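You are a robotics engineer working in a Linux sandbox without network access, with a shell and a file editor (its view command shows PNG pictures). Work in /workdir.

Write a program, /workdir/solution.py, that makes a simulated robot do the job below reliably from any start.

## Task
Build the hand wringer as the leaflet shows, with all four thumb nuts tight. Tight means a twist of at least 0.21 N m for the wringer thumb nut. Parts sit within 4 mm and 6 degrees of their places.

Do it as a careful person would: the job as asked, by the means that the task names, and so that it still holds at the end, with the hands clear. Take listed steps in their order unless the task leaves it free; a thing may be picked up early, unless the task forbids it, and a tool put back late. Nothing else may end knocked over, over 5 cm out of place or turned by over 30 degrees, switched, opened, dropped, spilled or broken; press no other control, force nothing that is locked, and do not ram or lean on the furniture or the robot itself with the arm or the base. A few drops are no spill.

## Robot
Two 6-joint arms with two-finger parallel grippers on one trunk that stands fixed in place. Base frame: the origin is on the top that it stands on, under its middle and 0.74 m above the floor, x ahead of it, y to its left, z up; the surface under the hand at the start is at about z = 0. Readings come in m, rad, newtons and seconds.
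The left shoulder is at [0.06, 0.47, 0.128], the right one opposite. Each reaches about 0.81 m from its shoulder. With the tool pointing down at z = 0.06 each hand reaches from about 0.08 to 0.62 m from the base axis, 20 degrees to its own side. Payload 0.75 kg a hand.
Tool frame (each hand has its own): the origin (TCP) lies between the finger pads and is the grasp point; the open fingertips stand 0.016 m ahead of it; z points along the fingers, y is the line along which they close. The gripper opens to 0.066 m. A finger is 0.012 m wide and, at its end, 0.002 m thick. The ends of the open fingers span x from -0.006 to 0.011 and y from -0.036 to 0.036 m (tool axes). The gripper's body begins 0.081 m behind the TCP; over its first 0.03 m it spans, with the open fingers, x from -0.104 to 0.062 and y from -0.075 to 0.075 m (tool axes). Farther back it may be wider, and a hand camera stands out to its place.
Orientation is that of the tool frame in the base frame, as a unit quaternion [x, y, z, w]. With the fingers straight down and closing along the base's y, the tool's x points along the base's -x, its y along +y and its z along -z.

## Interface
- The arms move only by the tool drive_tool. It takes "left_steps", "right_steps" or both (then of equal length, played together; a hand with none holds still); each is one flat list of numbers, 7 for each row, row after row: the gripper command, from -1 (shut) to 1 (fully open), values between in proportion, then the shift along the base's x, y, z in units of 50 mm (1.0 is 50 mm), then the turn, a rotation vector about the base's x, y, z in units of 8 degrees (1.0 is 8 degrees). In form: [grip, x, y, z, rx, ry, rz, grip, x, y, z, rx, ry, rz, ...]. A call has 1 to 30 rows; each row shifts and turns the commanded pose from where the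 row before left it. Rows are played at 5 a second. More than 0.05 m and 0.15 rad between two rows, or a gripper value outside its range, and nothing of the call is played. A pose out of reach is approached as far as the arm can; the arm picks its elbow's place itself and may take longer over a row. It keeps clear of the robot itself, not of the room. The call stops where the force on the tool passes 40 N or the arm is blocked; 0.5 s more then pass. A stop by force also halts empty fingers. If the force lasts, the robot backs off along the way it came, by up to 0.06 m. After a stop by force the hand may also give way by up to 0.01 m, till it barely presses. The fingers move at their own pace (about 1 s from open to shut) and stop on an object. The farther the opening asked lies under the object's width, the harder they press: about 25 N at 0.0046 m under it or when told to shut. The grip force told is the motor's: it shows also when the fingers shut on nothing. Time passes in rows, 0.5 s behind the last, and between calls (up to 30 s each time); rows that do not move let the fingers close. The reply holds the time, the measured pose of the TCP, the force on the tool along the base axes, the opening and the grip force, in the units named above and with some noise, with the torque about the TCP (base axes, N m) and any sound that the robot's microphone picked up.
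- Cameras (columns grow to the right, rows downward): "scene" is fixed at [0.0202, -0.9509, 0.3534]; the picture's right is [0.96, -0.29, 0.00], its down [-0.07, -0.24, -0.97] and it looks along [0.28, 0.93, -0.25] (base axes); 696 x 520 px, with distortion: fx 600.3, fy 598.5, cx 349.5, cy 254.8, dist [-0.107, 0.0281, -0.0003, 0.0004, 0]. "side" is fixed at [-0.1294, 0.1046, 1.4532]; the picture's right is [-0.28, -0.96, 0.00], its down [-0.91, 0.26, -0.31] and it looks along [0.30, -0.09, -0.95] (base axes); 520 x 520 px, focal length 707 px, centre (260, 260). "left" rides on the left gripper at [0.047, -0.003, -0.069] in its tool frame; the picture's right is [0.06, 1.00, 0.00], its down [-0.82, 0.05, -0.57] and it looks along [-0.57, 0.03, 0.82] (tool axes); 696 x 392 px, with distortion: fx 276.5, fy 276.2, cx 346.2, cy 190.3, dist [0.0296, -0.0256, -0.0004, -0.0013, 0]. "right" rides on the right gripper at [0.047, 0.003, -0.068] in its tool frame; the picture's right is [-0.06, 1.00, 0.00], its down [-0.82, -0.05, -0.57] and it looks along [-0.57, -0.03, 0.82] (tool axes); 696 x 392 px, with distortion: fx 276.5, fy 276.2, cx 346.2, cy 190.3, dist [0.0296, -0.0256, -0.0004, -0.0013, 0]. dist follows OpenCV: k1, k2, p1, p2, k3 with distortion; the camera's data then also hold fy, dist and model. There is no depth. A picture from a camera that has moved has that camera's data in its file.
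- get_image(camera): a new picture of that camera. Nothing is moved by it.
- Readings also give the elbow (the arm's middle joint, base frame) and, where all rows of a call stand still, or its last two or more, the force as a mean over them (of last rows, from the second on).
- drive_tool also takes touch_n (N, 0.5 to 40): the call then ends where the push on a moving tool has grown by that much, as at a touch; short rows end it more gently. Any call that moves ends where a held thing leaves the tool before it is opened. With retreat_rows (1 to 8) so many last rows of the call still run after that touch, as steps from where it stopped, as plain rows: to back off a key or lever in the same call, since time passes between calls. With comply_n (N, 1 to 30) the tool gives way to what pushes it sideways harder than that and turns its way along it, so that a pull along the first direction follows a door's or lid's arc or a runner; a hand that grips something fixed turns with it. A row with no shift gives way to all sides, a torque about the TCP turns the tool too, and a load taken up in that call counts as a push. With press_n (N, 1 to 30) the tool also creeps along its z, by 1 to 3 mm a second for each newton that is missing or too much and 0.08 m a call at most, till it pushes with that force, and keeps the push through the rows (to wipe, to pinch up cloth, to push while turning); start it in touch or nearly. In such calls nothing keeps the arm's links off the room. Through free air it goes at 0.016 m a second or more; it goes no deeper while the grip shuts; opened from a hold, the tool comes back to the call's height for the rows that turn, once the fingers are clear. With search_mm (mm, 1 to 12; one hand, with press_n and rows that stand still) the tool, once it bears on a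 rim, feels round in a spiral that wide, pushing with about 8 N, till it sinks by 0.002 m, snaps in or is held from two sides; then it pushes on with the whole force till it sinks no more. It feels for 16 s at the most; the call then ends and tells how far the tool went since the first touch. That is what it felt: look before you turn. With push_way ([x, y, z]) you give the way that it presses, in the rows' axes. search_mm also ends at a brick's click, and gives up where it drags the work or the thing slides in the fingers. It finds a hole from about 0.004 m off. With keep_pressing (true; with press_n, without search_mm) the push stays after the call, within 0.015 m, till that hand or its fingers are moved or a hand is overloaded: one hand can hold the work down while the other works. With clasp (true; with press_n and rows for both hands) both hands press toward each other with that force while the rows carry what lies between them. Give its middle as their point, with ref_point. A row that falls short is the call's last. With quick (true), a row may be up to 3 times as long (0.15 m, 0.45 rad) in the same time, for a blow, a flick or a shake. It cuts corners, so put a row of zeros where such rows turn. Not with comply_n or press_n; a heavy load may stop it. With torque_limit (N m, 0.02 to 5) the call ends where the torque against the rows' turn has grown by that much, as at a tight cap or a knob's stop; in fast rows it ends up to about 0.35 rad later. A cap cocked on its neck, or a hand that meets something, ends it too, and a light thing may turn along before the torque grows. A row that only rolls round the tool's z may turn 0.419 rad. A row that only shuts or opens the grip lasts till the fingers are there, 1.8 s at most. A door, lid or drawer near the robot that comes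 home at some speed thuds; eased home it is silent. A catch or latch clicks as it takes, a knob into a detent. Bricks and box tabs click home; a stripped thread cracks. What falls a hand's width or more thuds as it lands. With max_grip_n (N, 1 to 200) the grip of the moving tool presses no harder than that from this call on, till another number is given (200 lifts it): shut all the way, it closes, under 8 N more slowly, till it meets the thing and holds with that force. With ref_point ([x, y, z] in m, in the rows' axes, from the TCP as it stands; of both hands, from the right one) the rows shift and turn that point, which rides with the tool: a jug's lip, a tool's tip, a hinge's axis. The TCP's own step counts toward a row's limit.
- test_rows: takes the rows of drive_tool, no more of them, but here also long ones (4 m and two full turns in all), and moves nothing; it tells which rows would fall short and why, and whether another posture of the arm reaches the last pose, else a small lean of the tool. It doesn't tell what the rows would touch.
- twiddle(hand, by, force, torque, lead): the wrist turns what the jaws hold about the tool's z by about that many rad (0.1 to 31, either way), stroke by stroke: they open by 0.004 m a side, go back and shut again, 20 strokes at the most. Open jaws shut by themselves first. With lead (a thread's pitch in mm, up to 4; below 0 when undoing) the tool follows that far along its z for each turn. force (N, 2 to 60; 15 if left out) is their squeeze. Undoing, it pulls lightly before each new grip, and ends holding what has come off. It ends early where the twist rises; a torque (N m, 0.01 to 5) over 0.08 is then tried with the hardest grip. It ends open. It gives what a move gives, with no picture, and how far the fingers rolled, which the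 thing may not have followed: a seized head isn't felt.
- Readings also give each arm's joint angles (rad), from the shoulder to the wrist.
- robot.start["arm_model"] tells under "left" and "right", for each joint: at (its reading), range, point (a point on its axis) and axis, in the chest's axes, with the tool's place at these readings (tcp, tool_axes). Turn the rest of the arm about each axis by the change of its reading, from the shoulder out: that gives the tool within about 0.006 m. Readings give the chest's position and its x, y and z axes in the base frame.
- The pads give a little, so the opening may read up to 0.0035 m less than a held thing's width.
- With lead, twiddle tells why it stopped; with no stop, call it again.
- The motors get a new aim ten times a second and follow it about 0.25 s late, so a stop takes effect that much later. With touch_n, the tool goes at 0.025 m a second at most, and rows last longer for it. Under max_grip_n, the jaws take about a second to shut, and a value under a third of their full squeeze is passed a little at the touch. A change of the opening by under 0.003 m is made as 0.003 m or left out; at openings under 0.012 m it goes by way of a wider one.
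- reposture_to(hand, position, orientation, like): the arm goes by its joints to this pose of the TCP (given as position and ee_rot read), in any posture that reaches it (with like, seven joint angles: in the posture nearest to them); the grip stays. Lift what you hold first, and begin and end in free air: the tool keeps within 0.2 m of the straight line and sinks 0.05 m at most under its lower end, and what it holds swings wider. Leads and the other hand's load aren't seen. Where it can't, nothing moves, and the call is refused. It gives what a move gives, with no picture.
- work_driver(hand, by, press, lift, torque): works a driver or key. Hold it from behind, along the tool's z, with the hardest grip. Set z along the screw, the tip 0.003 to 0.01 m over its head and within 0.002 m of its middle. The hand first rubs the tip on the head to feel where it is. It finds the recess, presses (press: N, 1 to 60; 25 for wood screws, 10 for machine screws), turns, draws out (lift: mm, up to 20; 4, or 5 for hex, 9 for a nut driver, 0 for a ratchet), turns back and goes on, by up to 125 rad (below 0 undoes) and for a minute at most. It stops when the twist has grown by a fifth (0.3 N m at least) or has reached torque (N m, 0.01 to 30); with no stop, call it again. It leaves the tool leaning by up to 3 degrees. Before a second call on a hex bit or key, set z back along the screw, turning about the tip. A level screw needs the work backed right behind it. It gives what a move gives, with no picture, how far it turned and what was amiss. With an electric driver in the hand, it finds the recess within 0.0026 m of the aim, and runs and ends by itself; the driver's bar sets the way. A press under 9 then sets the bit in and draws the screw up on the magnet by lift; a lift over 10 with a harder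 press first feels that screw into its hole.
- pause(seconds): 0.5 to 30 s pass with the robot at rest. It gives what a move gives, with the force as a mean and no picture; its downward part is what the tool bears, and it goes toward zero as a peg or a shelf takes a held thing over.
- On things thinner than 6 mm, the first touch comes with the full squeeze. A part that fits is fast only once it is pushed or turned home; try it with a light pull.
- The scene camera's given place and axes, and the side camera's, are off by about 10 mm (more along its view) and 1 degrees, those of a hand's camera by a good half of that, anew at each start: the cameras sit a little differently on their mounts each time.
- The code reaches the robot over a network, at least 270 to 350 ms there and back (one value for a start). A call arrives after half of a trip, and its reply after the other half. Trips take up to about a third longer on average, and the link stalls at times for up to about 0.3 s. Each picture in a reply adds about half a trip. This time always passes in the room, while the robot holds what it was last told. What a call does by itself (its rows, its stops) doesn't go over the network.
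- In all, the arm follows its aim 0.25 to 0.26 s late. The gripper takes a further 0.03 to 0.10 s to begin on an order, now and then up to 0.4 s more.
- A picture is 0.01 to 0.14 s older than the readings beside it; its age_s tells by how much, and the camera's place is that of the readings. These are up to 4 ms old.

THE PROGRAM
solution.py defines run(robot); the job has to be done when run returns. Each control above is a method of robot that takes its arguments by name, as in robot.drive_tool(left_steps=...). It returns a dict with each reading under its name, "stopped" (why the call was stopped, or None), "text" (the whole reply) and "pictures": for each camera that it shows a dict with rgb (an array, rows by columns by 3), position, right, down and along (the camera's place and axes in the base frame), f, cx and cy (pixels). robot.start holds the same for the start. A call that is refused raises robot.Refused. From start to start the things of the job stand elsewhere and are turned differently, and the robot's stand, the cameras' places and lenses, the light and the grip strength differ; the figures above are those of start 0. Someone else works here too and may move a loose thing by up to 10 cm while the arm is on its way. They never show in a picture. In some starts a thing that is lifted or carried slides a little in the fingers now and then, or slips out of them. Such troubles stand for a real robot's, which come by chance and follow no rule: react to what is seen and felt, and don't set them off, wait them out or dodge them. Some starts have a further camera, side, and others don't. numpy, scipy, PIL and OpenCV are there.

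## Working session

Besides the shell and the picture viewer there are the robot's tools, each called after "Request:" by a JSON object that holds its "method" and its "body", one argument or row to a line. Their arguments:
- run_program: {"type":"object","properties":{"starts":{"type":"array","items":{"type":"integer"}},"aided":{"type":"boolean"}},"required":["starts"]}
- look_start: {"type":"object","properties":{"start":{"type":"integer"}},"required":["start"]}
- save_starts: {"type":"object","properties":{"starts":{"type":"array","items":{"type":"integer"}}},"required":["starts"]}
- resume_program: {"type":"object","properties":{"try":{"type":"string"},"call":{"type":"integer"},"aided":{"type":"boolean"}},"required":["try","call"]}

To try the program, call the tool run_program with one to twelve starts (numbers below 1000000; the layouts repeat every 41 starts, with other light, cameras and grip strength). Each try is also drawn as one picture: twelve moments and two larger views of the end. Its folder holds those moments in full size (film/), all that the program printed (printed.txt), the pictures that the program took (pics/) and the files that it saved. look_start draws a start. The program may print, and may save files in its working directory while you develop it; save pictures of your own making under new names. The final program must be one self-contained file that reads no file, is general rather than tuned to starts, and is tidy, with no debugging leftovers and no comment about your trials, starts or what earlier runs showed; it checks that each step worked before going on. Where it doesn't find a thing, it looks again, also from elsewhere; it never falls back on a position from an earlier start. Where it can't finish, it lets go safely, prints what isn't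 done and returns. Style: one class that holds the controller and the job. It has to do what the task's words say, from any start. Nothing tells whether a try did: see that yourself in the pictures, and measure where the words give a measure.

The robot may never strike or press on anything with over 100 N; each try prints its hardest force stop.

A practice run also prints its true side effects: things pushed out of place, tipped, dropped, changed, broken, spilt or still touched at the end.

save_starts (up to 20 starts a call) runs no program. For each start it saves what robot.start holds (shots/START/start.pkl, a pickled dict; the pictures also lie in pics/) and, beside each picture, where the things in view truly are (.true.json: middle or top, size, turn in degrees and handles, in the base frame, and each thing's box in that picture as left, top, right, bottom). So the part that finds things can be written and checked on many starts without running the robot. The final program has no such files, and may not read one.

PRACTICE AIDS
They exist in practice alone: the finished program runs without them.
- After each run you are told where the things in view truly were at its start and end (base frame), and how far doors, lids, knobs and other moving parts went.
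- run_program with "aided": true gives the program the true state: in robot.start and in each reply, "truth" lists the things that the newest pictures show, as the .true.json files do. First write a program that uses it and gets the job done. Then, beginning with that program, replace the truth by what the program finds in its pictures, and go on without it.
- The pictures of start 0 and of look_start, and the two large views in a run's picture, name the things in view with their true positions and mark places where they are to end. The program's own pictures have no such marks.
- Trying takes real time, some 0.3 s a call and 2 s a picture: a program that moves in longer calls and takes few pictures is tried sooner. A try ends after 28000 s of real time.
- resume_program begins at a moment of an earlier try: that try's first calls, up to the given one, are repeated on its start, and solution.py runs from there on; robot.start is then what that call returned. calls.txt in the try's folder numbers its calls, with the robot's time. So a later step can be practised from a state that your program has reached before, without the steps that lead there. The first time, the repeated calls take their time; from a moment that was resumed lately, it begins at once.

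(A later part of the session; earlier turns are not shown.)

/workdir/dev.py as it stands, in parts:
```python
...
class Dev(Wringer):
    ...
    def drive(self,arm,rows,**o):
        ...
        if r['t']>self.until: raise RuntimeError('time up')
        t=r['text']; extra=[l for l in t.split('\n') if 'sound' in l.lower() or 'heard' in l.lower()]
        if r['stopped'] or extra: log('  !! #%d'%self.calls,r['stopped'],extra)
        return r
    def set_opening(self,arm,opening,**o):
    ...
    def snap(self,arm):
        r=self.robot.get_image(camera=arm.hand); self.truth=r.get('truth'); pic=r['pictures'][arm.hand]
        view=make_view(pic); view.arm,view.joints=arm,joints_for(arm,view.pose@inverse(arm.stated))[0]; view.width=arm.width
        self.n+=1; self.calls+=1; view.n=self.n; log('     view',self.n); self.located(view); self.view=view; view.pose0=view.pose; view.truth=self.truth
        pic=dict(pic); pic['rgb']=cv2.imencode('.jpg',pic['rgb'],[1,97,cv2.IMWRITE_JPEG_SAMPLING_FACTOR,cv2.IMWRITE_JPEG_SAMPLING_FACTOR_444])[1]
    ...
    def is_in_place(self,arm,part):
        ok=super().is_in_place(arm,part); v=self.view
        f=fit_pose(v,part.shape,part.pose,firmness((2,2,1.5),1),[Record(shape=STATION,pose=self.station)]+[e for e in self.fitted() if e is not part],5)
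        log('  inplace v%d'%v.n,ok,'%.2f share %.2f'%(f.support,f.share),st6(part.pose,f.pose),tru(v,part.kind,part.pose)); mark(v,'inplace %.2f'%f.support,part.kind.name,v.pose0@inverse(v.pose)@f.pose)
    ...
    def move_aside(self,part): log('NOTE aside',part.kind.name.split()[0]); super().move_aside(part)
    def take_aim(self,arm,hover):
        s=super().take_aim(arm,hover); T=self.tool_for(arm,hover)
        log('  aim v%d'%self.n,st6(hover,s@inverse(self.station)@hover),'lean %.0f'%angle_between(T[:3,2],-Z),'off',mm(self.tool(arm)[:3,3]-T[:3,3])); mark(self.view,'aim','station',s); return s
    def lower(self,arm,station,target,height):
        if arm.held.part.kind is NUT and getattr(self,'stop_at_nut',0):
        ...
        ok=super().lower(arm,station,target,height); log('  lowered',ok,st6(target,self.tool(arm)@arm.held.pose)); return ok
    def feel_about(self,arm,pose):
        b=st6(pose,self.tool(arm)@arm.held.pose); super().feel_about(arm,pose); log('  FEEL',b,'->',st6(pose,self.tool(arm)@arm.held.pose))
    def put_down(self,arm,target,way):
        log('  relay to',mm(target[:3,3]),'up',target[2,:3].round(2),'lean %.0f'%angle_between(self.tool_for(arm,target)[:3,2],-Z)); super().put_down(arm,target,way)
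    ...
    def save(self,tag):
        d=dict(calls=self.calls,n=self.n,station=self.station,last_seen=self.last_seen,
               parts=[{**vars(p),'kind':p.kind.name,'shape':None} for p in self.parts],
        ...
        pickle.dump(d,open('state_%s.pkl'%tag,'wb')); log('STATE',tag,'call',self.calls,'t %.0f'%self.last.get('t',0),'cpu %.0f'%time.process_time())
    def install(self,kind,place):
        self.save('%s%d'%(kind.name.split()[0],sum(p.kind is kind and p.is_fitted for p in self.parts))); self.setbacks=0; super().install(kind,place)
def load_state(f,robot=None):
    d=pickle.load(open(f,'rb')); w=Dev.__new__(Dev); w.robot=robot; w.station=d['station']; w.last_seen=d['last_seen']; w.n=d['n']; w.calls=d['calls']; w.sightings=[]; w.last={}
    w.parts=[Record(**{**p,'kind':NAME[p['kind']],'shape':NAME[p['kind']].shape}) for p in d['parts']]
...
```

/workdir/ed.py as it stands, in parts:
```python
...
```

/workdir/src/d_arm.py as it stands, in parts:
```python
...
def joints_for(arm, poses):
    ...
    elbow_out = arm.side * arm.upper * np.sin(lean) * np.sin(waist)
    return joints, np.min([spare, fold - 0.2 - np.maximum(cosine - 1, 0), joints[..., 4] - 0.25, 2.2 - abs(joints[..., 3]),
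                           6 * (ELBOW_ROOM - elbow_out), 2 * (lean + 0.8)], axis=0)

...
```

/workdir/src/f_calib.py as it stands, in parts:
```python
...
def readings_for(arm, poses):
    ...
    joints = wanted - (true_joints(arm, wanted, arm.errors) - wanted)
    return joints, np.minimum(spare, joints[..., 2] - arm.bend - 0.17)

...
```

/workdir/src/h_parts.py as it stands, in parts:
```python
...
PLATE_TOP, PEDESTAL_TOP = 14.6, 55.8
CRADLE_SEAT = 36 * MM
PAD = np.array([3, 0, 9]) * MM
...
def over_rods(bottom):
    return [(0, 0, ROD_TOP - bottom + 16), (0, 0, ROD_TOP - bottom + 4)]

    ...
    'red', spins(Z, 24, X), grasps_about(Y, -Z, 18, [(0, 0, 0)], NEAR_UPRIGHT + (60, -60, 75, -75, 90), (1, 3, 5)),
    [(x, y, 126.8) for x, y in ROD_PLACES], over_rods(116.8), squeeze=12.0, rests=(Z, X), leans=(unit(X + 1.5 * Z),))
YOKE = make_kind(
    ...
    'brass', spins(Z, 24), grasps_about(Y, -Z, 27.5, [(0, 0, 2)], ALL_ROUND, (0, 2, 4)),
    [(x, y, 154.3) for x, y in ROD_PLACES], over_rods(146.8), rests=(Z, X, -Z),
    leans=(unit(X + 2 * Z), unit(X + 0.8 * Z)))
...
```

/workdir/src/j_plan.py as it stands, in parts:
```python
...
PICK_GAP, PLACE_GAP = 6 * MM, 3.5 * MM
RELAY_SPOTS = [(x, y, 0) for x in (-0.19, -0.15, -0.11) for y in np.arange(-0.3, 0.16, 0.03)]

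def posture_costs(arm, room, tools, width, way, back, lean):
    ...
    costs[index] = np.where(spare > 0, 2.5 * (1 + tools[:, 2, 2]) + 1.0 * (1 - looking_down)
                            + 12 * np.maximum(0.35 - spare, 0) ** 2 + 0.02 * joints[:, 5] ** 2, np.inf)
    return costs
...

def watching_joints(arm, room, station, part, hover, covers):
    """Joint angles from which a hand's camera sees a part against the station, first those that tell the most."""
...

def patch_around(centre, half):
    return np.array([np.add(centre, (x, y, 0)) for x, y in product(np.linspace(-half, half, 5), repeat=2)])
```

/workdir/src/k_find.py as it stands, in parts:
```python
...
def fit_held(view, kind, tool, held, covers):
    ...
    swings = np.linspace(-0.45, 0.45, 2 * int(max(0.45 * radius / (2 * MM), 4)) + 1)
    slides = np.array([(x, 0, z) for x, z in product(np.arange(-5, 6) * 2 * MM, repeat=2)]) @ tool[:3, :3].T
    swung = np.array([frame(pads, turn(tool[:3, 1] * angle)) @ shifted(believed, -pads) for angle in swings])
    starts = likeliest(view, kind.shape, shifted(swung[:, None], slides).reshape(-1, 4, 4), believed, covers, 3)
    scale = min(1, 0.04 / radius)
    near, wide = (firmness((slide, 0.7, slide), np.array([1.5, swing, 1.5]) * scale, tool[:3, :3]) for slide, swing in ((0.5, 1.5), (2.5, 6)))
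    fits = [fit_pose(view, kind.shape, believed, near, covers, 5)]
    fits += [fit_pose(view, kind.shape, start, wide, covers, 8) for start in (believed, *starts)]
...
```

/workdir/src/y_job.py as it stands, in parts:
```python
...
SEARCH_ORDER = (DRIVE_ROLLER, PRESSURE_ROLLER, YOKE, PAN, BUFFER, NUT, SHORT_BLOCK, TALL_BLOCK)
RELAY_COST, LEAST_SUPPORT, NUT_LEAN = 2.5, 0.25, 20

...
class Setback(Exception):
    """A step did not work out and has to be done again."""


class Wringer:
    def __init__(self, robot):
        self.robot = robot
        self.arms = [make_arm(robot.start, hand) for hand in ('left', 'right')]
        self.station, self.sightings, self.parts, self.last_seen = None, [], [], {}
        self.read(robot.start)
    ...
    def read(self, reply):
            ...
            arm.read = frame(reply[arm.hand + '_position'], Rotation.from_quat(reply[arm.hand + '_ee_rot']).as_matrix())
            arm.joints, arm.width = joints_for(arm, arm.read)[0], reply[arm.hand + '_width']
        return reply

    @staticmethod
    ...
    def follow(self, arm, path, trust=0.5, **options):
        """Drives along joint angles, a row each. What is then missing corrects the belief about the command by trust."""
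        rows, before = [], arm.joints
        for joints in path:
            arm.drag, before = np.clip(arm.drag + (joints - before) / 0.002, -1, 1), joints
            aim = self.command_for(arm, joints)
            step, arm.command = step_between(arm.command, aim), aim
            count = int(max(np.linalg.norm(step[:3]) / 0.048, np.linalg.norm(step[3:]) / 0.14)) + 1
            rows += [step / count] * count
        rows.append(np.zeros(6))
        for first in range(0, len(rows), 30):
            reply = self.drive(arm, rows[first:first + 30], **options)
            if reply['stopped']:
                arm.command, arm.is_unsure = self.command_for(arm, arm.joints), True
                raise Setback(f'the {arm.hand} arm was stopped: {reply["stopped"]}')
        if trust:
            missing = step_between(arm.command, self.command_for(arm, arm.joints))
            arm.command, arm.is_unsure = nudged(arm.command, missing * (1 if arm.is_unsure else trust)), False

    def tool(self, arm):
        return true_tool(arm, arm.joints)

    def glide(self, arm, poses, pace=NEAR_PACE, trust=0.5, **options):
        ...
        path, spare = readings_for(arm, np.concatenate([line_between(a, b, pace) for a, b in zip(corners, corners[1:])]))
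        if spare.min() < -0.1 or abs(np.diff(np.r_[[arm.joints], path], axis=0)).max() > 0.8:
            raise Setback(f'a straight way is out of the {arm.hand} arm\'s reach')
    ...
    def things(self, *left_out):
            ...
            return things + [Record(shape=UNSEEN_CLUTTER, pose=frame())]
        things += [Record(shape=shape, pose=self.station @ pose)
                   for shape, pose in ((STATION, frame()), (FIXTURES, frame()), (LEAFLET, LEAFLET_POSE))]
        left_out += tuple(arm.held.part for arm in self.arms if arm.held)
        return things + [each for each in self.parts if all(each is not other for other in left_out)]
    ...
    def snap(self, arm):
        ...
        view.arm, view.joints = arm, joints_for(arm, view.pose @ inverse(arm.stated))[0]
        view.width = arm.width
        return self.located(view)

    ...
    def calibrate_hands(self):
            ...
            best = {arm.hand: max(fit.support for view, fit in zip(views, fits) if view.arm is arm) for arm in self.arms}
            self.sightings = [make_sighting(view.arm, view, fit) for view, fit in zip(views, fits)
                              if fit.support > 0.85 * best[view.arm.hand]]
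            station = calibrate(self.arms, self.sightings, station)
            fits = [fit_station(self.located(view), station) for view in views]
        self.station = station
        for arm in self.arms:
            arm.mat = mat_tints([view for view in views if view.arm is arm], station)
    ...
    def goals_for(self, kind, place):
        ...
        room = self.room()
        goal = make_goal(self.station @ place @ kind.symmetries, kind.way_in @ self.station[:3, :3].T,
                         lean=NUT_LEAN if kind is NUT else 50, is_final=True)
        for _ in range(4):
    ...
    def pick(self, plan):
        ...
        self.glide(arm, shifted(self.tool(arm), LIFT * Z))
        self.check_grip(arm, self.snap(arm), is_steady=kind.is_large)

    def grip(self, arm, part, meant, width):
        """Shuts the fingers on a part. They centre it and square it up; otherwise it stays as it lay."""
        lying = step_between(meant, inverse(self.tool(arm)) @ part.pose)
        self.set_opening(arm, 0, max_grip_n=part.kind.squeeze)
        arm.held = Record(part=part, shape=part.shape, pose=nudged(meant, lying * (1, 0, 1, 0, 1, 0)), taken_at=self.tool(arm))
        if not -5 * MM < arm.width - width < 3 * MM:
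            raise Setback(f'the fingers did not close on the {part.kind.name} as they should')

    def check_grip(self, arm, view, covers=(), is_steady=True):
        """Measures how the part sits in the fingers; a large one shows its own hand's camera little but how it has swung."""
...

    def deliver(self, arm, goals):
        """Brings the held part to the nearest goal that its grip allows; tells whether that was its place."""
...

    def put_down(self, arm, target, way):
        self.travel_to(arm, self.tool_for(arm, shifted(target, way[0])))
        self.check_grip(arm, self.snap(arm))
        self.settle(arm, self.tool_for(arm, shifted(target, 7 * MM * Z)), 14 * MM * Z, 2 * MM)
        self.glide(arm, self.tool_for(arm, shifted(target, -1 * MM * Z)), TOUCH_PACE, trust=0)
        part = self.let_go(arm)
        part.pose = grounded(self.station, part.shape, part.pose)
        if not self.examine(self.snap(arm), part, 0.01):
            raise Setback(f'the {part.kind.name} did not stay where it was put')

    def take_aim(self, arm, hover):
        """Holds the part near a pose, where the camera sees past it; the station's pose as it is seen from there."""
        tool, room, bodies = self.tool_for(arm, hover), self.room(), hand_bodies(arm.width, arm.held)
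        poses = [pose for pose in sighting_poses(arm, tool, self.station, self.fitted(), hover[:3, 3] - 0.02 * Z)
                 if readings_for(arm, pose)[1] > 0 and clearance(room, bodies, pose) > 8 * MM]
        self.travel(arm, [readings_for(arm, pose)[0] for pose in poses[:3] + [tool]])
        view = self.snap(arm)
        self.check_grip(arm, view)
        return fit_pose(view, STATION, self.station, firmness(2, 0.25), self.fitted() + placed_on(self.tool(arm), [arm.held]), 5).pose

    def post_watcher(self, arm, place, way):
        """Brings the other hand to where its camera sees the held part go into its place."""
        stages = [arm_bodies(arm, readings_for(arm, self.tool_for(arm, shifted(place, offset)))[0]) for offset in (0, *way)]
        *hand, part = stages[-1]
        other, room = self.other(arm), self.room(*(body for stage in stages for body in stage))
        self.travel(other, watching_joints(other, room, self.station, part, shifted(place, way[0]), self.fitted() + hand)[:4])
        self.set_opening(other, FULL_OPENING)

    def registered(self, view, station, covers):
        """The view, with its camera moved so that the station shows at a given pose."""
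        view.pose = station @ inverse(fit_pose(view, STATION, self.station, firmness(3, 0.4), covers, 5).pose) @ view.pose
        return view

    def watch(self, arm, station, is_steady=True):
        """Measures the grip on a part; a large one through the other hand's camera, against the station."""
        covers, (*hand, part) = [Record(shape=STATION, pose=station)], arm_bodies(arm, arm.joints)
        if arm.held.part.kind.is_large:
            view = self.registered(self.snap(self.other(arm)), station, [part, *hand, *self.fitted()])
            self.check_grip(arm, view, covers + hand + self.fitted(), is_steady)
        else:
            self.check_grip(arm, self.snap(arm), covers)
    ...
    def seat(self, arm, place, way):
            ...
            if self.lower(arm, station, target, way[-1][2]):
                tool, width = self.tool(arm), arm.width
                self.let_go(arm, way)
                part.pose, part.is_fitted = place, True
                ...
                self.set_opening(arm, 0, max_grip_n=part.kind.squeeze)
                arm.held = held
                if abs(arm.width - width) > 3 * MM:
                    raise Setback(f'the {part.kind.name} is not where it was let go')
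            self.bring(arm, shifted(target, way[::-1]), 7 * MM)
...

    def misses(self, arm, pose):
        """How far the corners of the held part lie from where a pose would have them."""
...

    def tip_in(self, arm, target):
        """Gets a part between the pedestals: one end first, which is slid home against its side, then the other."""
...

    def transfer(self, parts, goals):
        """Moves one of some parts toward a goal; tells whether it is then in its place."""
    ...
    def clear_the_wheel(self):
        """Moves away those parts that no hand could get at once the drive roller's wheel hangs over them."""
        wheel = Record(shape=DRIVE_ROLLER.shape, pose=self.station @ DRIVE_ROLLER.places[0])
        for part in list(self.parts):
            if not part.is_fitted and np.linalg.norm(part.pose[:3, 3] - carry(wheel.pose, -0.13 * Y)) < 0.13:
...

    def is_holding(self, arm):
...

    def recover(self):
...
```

```bash
cd /workdir; cp -r src src_015; python - <<'EOF'
from ed import *
sub('d',"fold - 0.2 - np.maximum(cosine - 1, 0)","fold - 0.42 - np.maximum(cosine - 1, 0)")
sub('f',"np.minimum(spare, joints[..., 2] - arm.bend - 0.17)","np.minimum(spare, joints[..., 2] - arm.bend - 0.38)")
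sub('j',"12 * np.maximum(0.35 - spare, 0) ** 2","14 * np.maximum(0.3 - spare, 0) ** 2")
swap('j','def watching_joints(','def patch_around','''def turning_strokes(arm, room, nut):
    """Tool poses that go clockwise round a nut's axis, as far as the arm can take them; the fingers pass over the yoke."""
    best, bodies = (-np.inf, None), hand_bodies(NUT_OPENING)
    for lean in np.radians((0, 10, -10, 20, -20, 30, -30)):
        axes = turn(Y * lean) @ np.diag([-1.0, 1, -1])
        lowest = np.array([4.5 - np.sign(lean) * 5, 0, 16]) * MM
        grasp = frame((-2.5 * MM * np.sign(lean), 0, FINGERTIP_LEVEL) - axes @ lowest, axes)
        tools = nut @ frame(axes=spun(2, -STROKE_STEP * np.arange(90))) @ grasp
        joints, spare = readings_for(arm, tools)
        run = []
        for index, tool in enumerate(tools):
            if spare[index] < 0.12 or clearance(room, bodies[1:], tool) < 10 * MM or clearance(room, bodies[:1], tool) < -2 * MM:
                run = []
                continue
            run = run[-27:] + [index] if run and abs(joints[index] - joints[index - 1]).max() < 0.4 else [index]
            merit = min(len(run), 22) - 14 * abs(lean) + 3 * min(spare[run].min(), 0.3) + 0.05 * len(run)
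            best = max(best, (merit, tools[run]), key=lambda each: each[0])
    return best[1]


''')
sub('j',"RELAY_SPOTS =","NUT_OPENING, FINGERTIP_LEVEL, STROKE_STEP = 35 * MM, 2 * MM, 0.135\nRELAY_SPOTS =")
sub('h',"squeeze=12.0","squeeze=5.0")
sub('h',"[(x, y, 154.3) for x, y in ROD_PLACES], over_rods(146.8)","[(x, y, NUT_LOOSE) for x, y in ROD_PLACES], over_rods(NUT_LOOSE - 7.5)")
sub('h',"CRADLE_SEAT =","NUT_LOOSE, NUT_TIGHT = 162.0, 154.3\nCRADLE_SEAT =")
sub('h',"ROD_TOP - bottom + 16), (0, 0, ROD_TOP - bottom + 4)]","ROD_TOP - bottom + 18), (0, 0, ROD_TOP - bottom + 6)]")
sub('k',"""    scale = min(1, 0.04 / radius)
    near, wide = (firmness((slide, 0.7, slide), np.array([1.5, swing, 1.5]) * scale, tool[:3, :3]) for slide, swing in ((0.5, 1.5), (2.5, 6)))
""","""    near, wide = (firmness((0.1 if kind.ledge else slide, 0.7, slide), np.array([1.5, swing, 1.5]) * min(1, 0.04 / radius), tool[:3, :3])
                  for slide, swing in ((0.5, 1.5), (2.5, 6)))
""")
sub('k',"""    slides = np.array([(x, 0, z) for x, z in product(np.arange(-5, 6) * 2 * MM, repeat=2)]) @ tool[:3, :3].T
""","""    steps = np.arange(-5, 6) * 2 * MM
    slides = np.array(list(product([0] if kind.ledge else steps, [0], steps))) @ tool[:3, :3].T
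""")
Y='y'
sub(Y,"RELAY_COST, LEAST_SUPPORT, NUT_LEAN = 2.5, 0.25, 20","RELAY_COST, LEAST_SUPPORT = 2.5, 0.25\nSNUG_TORQUE, TIGHT_TORQUE = 0.12, 0.3")
sub(Y,"        self.station, self.sightings, self.parts, self.last_seen = None, [], [], {}","        self.station, self.base, self.parts, self.last_seen = None, None, [], {}")
sub(Y,"self.sightings = [make_sighting(view.arm, view, fit) for view, fit in zip(views, fits)\n                              if","sightings = [make_sighting(view.arm, view, fit) for view, fit in zip(views, fits)\n                         if")
sub(Y,"calibrate(self.arms, self.sightings, station)","calibrate(self.arms, sightings, station)")
sub(Y,"        self.station = station\n","        self.station = self.base = station\n")
sub(Y,"""            arm.joints, arm.width = joints_for(arm, arm.read)[0], reply[arm.hand + '_width']
""","""            arm.joints, arm.width = joints_for(arm, arm.read)[0], reply[arm.hand + '_width']
            arm.twist = arm.read[:3, 2] @ reply[arm.hand + '_torque']
""")
swap(Y,"        for first in range(0, len(rows), 30):","    def tool(self","""        for first in range(0, len(rows), 30):
            stop = self.drive(arm, rows[first:first + 30], **options)['stopped']
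            if not stop and gap_between(arm.read, aims[first:first + 30][-1])[0] > 0.045:
                stop = 'it fell short of its way'
            if stop:
                arm.command, arm.is_unsure = self.command_for(arm, arm.joints), True
                raise Stopped(f'the {arm.hand} arm was stopped: {stop}')
        if trust:
            missing = step_between(arm.command, self.command_for(arm, arm.joints))
            arm.command, arm.is_unsure = nudged(arm.command, missing * (1 if arm.is_unsure else trust)), False

""")
sub(Y,"        rows, before = [], arm.joints\n","        rows, aims, before = [], [], arm.joints\n")
sub(Y,"""            step, arm.command = step_between(arm.command, aim), aim
            count = int(max(np.linalg.norm(step[:3]) / 0.048, np.linalg.norm(step[3:]) / 0.14)) + 1
            rows += [step / count] * count
        rows.append(np.zeros(6))
""","""            step = step_between(arm.command, aim)
            count = int(max(np.linalg.norm(step[:3]) / 0.048, np.linalg.norm(step[3:]) / 0.148)) + 1
            rows += [step / count] * count
            aims += [nudged(arm.command, step * (k + 1) / count) for k in range(count)]
            arm.command = aim
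        rows, aims = rows + [np.zeros(6)], aims + [arm.command]
""")
sub(Y,'''    """A step did not work out and has to be done again."""
''','''    """A step did not work out and has to be done again."""


class Stopped(Setback):
    """A move ended before its goal."""
''')
sub(Y,"spare.min() < -0.1 or","spare.min() < -0.15 or")
sub(Y,"""        things += [Record(shape=shape, pose=self.station @ pose)
                   for shape, pose in ((STATION, frame()), (FIXTURES, frame()), (LEAFLET, LEAFLET_POSE))]
""","""        things += [Record(shape=STATION, pose=self.base), Record(shape=FIXTURES, pose=self.station),
                   Record(shape=LEAFLET, pose=self.station @ LEAFLET_POSE)]
""")
sub(Y,"        view.width = arm.width\n        return self.located(view)","        view.width, arm.joints = arm.width, view.joints\n        return self.located(view)")
sub(Y,"""        goal = make_goal(self.station @ place @ kind.symmetries, kind.way_in @ self.station[:3, :3].T,
                         lean=NUT_LEAN if kind is NUT else 50, is_final=True)""","""        goal = make_goal(self.base @ place @ kind.symmetries, kind.way_in @ self.base[:3, :3].T, lean=50, is_final=True)""")
sub(Y,"        self.check_grip(arm, self.snap(arm), is_steady=kind.is_large)\n","        self.check_grip(arm)\n")
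sub(Y,"""        lying = step_between(meant, inverse(self.tool(arm)) @ part.pose)
        self.set_opening(arm, 0, max_grip_n=part.kind.squeeze)
        arm.held = Record(part=part, shape=part.shape, pose=nudged(meant, lying * (1, 0, 1, 0, 1, 0)), taken_at=self.tool(arm))
""","""        self.set_opening(arm, 0, max_grip_n=part.kind.squeeze)
        lying = step_between(meant, inverse(self.tool(arm)) @ part.pose)
        arm.held = Record(part=part, shape=part.shape, pose=nudged(meant, lying * (1, 0, 1, 0, 1, 0)), taken_at=self.tool(arm))
""")
swap(Y,"    def check_grip(","    def deliver(",'''    def check_grip(self, arm):
        """Measures how the part sits in the fingers; gives the view."""
        held, kind, view = arm.held, arm.held.part.kind, self.snap(arm)
        fit = fit_held(view, kind, self.tool(arm), held.pose, [Record(shape=STATION, pose=self.base)])
        if fit.support < LEAST_SUPPORT or arm.width < 1 * MM:
            raise Setback(f'the {kind.name} is not in the fingers as it should be')
        held.pose = aligned(kind, inverse(self.tool(arm)) @ fit.pose, held.pose)
        return view

''')
swap(Y,"    def put_down(","    def misses(",'''    def put_down(self, arm, target, way):
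        self.travel_to(arm, self.tool_for(arm, shifted(target, way[0])))
        self.check_grip(arm)
        self.settle(arm, self.tool_for(arm, shifted(target, 7 * MM * Z)), 14 * MM * Z, 2 * MM)
        self.bring(arm, shifted(target, -1 * MM * Z), TOUCH_PACE, trust=0)
        self.leave(arm)

    def leave(self, arm):
        """Lets go of a loose part and looks how it lies; it is forgotten if it is not there."""
        part = self.let_go(arm)
        part.pose = grounded(self.station, part.shape, part.pose)
        self.examine(self.look_closely(part, arm) if part.kind.is_large else self.snap(arm), part, 0.015)

    def base_in(self, view, *covers):
        """The pose of the wringer's base as a view has it, which allows for what is left of that hand's errors."""
        return fit_pose(view, STATION, self.base, firmness(2, 0.25), self.fitted() + list(covers), 5).pose

    def take_aim(self, arm, hover):
        """Holds the part near a pose, where the camera sees past it; the base's pose as it is seen from there."""
        tool, room, bodies = self.tool_for(arm, hover), self.room(), hand_bodies(arm.width, arm.held)
        poses = [pose for pose in sighting_poses(arm, tool, self.base, self.fitted(), hover[:3, 3] - 0.02 * Z)
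                 if readings_for(arm, pose)[1] > 0 and clearance(room, bodies, pose) > 8 * MM]
        self.travel(arm, [readings_for(arm, pose)[0] for pose in poses[:3] + [tool]])
        view = self.check_grip(arm)
        return self.base_in(view, *placed_on(self.tool(arm), [arm.held]))

    def bring(self, arm, poses, pace=NEAR_PACE, trust=0.5):
        self.glide(arm, self.tool_for(arm, poses), pace, trust)

    def line_up(self, arm, place, way):
        """Brings the held part just over its place; gives that place as this hand finds it."""
        target = self.take_aim(arm, shifted(place, way[0])) @ inverse(self.base) @ place
        if readings_for(arm, self.tool_for(arm, shifted(target, np.r_[way, [0 * Z]])))[1].min() < -0.08:
            raise Setback(f'the {arm.held.part.kind.name} has shifted too far in the fingers')
        self.travel_to(arm, self.tool_for(arm, shifted(target, way[0])))
        if arm.held.part.kind.ledge:
            self.bring(arm, shifted(target, way))
        self.settle(arm, self.tool_for(arm, shifted(target, way[-1])), 12 * MM * Z)
        return target

    def seat(self, arm, place, way):
        """Lowers the held part into its place, and starts afresh where it catches or does not sit right."""
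        held, part = arm.held, arm.held.part
        for reach in (3.5 * MM, 5 * MM, 6 * MM):
            target = self.line_up(arm, place, way)
            try:
                is_down = self.tip_in(arm, target, reach) if part.kind.ledge else self.slip_on(arm, target, way[-1][2])
            except Setback as setback:
                self.note(setback)
                is_down = False
            if is_down:
                tool, width = self.tool(arm), arm.width
                self.let_go(arm, way)
                part.pose, part.is_fitted = place, True
                if self.is_in_place(arm, part):
                    return
                part.is_fitted = False
                self.travel_to(arm, shifted(tool, way[0]))
                self.glide(arm, shifted(tool, np.r_[way, [0 * Z]]), 5 * MM, trust=0)
                self.set_opening(arm, 0, max_grip_n=part.kind.squeeze)
                arm.held = held
                is_down = abs(arm.width - width) < 3 * MM
            self.bring(arm, shifted(target, way[::-1]), 7 * MM)
        raise Setback(f'the {part.kind.name} does not go into its place')

    def is_in_place(self, arm, part):
        """Looks whether a part that has been let go sits where it belongs."""
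        view = self.look_closely(part, arm) if part.kind.is_large else self.snap(arm)
        view.pose = self.base @ inverse(self.base_in(view)) @ view.pose
        covers = [Record(shape=STATION, pose=self.base)] + [each for each in self.fitted() if each is not part]
        fit = fit_pose(view, part.shape, part.pose, firmness((2, 2, 1.5), 1), covers, 5)
        return fit.share < 0.15 or fit.support > LEAST_SUPPORT + 0.1 and gap_between(fit.pose, part.pose)[0] < 3.8 * MM

''')
sub(Y,"""                arm.held = held
                is_down = abs(arm.width - width) < 3 * MM
""","""                arm.held = held
""")
sub(Y,"                tool, width = self.tool(arm), arm.width\n                self.let_go(arm, way)","                tool = self.tool(arm)\n                self.let_go(arm, way)")
swap(Y,"    def misses(","    def feel_about(",'''    def heights(self, arm, pose):
        """How far the corners of the held part lie above where a pose would have them."""
        held, now = arm.held, self.tool(arm) @ arm.held.pose
        return (carry(now, held.shape.corners) - carry(aligned(held.part.kind, pose, now), held.shape.corners))[:, 2]

''')
swap(Y,"    def tip_in(","    def transfer(",'''    def tip_in(self, arm, target, reach):
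        """Gets a part between the pedestals: one end first, which is slid home against its side, then the other."""
        def ways(side):
            steps = [(1, 7, 3), (1, 0, 3), (-1, -0.5, 3), (-0.85, -5, 0), (0, -7, 0)]
            return self.tool_for(arm, np.array([nudged(target, np.r_[0, side * y * reach, ledge + z * MM, np.radians(side * slant), 0, 0])
                                                for y, z, slant in steps]))

        room, bodies, ledge = self.room(), hand_bodies(arm.width), arm.held.part.kind.ledge
        self.glide(arm, max(ways(1), ways(-1), key=lambda tools: min(clearance(room, bodies, each) for each in tools)), 2 * MM, trust=0)
        for level in np.linspace(ledge - 7 * MM, -1.5 * MM, int(ledge / 0.03) + 2)[1:]:
            self.bring(arm, shifted(target, level * Z), 5 * MM, trust=0)
            self.check_grip(arm)
            if self.heights(arm, shifted(target, max(level, 0) * Z)).max() > 5.5 * MM + ledge / 12:
                return False
        return True

    def slip_on(self, arm, target, height):
        """Lowers the held part over the rods; tells whether they have entered its bores."""
        entered = shifted(target, (height - 13 * MM) * Z)
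        self.bring(arm, entered, TOUCH_PACE, trust=0)
        if self.heights(arm, entered).mean() > 3 * MM:
            self.feel_about(arm, entered)
        self.check_grip(arm)
        if self.heights(arm, entered).max() > 5.5 * MM:
            return False
        for level in np.linspace(height - 13 * MM, -1.5 * MM, int(height / 0.025) + 2)[1:]:
            stage = shifted(target, level * Z)
            self.bring(arm, stage, 5 * MM, trust=0)
            if self.heights(arm, stage).mean() > 4.5 * MM:
                self.feel_about(arm, stage)
            if self.heights(arm, stage).mean() > 9 * MM:
                return False
        return True

''')
sub(Y,"pose=self.station @ DRIVE_ROLLER.places[0])","pose=self.base @ DRIVE_ROLLER.places[0])")
swap(Y,"        for part in list(self.parts):\n            if not part.is_fitted and np","    def install(",'''        for _ in range(6):
            self.attempt(self.survey, LEAFLET_ORDER)
            room = self.room(wheel)
            shut_in = [part for part in self.parts if not part.is_fitted and gap_between(part.pose, shifted(wheel.pose, -0.13 * Y))[0] < 0.13
                       and min(picking_cost(arm, room, part) for arm in self.arms) > 1.8]
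            if not shut_in:
                return
            self.attempt(self.move_aside, shut_in[0])

''')
swap(Y,"    def is_holding(","",'''    def recover(self):
        """Frees the hands after a setback: what one still holds is put back, and what it has lost is looked for afresh."""
        for arm in self.arms:
            if arm.held:
                self.set_opening(arm, 0)
                if arm.width < 1 * MM:
                    self.forget(self.let_go(arm))
                    continue
                pose = shifted(arm.held.taken_at, 2 * MM * Z)
                if gap_between(self.tool(arm), pose)[0] > LIFT:
                    self.travel_to(arm, shifted(pose, LIFT * Z))
                self.glide(arm, pose, 5 * MM, trust=0)
                self.leave(arm)

    # ------------------------------------------------------------ the thumb nuts

    def wind(self, arm, stroke, squeeze, torque, pace=1):
        """Turns a nut through one stroke and opens the fingers again; tells whether the twist has risen by a torque."""
        self.set_opening(arm, 0, max_grip_n=squeeze)
        if not 24 * MM < arm.width < 30 * MM:
            raise Setback('the fingers did not close on the thumb nut as they should')
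        try:
            path = np.concatenate([np.linspace(a, b, pace + 1)[1:] for a, b in zip(stroke, stroke[1:])])
            self.follow(arm, path, trust=0, torque_limit=torque)
            has_risen = False
        except Stopped:
            has_risen = True
        self.set_opening(arm, NUT_OPENING)
        self.follow(arm, stroke[np.linalg.norm(stroke - arm.joints, axis=1).argmin()::-1])
        return has_risen

    def reach_for(self, nut):
        """Brings open fingers round a nut; gives the arm and the joint angles of its stroke."""
        arm = self.arms[int(nut.pose[1, 3] < self.base[1, 3])]
        tight = shifted(frame(nut.pose[:3, 3] * (1, 1, 0)), (self.base[2, 3] + NUT_TIGHT * MM) * Z)
        tools = turning_strokes(arm, make_room(self.things(nut), self.station), tight)
        self.make_way_for(arm)
        arm.opening = NUT_OPENING
        self.travel_to(arm, shifted(tools[len(tools) // 2], 40 * MM * Z))
        tools = self.base_in(self.snap(arm)) @ inverse(self.base) @ tools
        self.follow(arm, readings_for(arm, shifted(tools[len(tools) // 2::-1], 32 * MM * Z))[0])
        self.settle(arm, shifted(tools[0], 18 * MM * Z), 12 * MM * Z, 1 * MM)
        self.glide(arm, tools[0], 4 * MM, trust=0)
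        return arm, readings_for(arm, tools)[0]

    def tighten(self, nut):
        arm, stroke = self.reach_for(nut)
        for _ in range(int(60 / (STROKE_STEP * (len(stroke) - 1)))):
            if self.wind(arm, stroke, 12, SNUG_TORQUE):
                break
        self.glide(arm, shifted(self.tool(arm), LIFT * Z))
''')
sub('/workdir/dev.py',"""    def take_aim(self,arm,hover):
        s=super().take_aim(arm,hover); T=self.tool_for(arm,hover)
        log('  aim v%d'%self.n,st6(hover,s@inverse(self.station)@hover)""","""    def take_aim(self,arm,hover):
        s=super().take_aim(arm,hover); T=self.tool_for(arm,hover)
        log('  aim v%d'%self.n,st6(hover,s@inverse(self.base)@hover)""")
swap('/workdir/dev.py',"    def lower(self","    def feel_about","""    def entry(self,f,arm,target,h,*a):
        log('  entry',st6(shifted(target,h*Z),self.tool(arm)@arm.held.pose))
        ok=f(arm,target,*a); log('  lowered',ok,st6(target,self.tool(arm)@arm.held.pose)); return ok
    def slip_on(self,arm,target,height): return self.entry(super().slip_on,arm,target,height,height)
    def tip_in(self,arm,target,reach): return self.entry(super().tip_in,arm,target,arm.held.part.kind.way_in[-1][2],reach)
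""")
sub('/workdir/dev.py',"view.width=arm.width\n        self.n+=1; self.calls+=1; view.n=self.n; log('     view',self.n)","view.width=arm.width\n        self.n+=1; self.calls+=1; view.n=self.n; log('     view',self.n,'crept',mm(true_tool(arm,view.joints)[:3,3]-self.tool(arm)[:3,3])); arm.joints=view.joints")
sub('/workdir/dev.py',"[Record(shape=STATION,pose=self.station)]+[e for e","[Record(shape=STATION,pose=self.base)]+[e for e")
sub('/workdir/dev.py',"d=dict(calls=self.calls,n=self.n,station=self.station,","d=dict(calls=self.calls,n=self.n,station=self.station,base=self.base,")
sub('/workdir/dev.py',"w.station=d['station'];","w.station=d['station']; w.base=d.get('base',w.station);")
sub('/workdir/dev.py',"""        t=r['text']; extra=[l for l in t.split('\\n') if 'sound' in l.lower() or 'heard' in l.lower()]
        if r['stopped'] or extra: log('  !! #%d'%self.calls,r['stopped'],extra)""","""        t=r['text']; extra=[l for l in t.split('\\n') if l.strip() and not l.startswith(('t:','left_','right_','chest','stopped'))]
        if r['stopped'] or extra: log('  !! #%d'%self.calls,r['stopped'],extra)""")
EOF
python - <<'EOF'
from dev import *
import time
for r in ('9','20'):
    w=load_state(f'runs/015_start{r}/state_rubber1.pkl')
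    w.parts=[Record(kind=k,shape=k.shape,pose=w.base@p,is_fitted=True) for k in LEAFLET_ORDER for p in k.places]
    for nut in w.parts[-4:]:
        arm=w.arms[int(nut.pose[1,3]<w.base[1,3])]; t=time.time()
        tight=shifted(frame(nut.pose[:3,3]*(1,1,0)),(w.base[2,3]+NUT_TIGHT*MM)*Z)
        T=turning_strokes(arm,make_room(w.things(nut),w.station),tight); q,s=readings_for(arm,T)
        tips=carry(T[0],np.array([(-.7,0,16),(9.7,0,16)])*MM)-tight[:3,3]
        print(r,mm(nut.pose[:2,3]),arm.hand,len(T),'lean %.0f'%angle_between(T[0,:3,2],-Z),'spare %.2f'%s.min(),'q6',q[[0,-1],5].round(1),'tips r,z',mm(np.hypot(*tips[:,:2].T)),mm(tips[:,2]),'%.1fs'%(time.time()-t))
EOF
python bench.py dri,pres
```

```text
9 [449.7 147.2] left 28 lean 0 spare 0.27 q6 [-2.7  1. ] tips r,z [5.2 5.2] [2. 2.] 0.8s
9 [393.7 147.3] left 28 lean 0 spare 0.33 q6 [-2.7  0.9] tips r,z [5.2 5.2] [2. 2.] 0.9s
9 [449.5 -49.6] right 16 lean 30 spare 0.21 q6 [-1.1  1.2] tips r,z [11.3  2.3] [7.1 1.9] 0.2s
9 [393.5 -49.5] right 21 lean 20 spare 0.15 q6 [-1.4  1.5] tips r,z [12.1  2.3] [5.5 1.9] 0.4s
20 [451.4  99.2] left 21 lean 20 spare 0.13 q6 [-1.5  1.4] tips r,z [12.1  2.3] [5.5 1.9] 0.5s
20 [395.4  99.4] left 28 lean 0 spare 0.33 q6 [-2.7  1. ] tips r,z [5.2 5.2] [2. 2.] 0.9s
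20 [450.7 -97.6] right 21 lean 20 spare 0.13 q6 [-1.4  1.4] tips r,z [12.1  2.3] [5.5 1.9] 0.4s
20 [394.7 -97.4] right 28 lean 0 spare 0.31 q6 [-2.8  0.9] tips r,z [5.2 5.2] [2. 2.] 0.8s
drip first 11 dead [1.2 1.5 2.  0.8] fit [1.2 1.5 1.5 0.7] med [1.2 1.  1.1 0.6] sup 0.46
drip later 9 dead [1.4 1.  1.4 0.9] fit [1.4 1.  1.6 0.4] med [0.5 0.7 1.5 0.3] sup 0.46
drive first 15 dead [1.3 0.9 0.7 0. ] fit [1.3 0.8 0.6 0. ] med [0.8 0.6 0.5 0. ] sup 0.61
drive later 19 dead [1.3 1.  1.2 0. ] fit [1.3 1.  0.7 0. ] med [0.9 0.7 0.5 0. ] sup 0.61
pressure first 8 dead [1.3 0.6 1.8 0. ] fit [1.3 0.6 1.6 0. ] med [1.  0.4 1.5 0. ] sup 0.61
pressure later 10 dead [1.4 0.7 2.7 0. ] fit [1.4 0.8 0.7 0. ] med [0.7 0.8 0.3 0. ] sup 0.61
```

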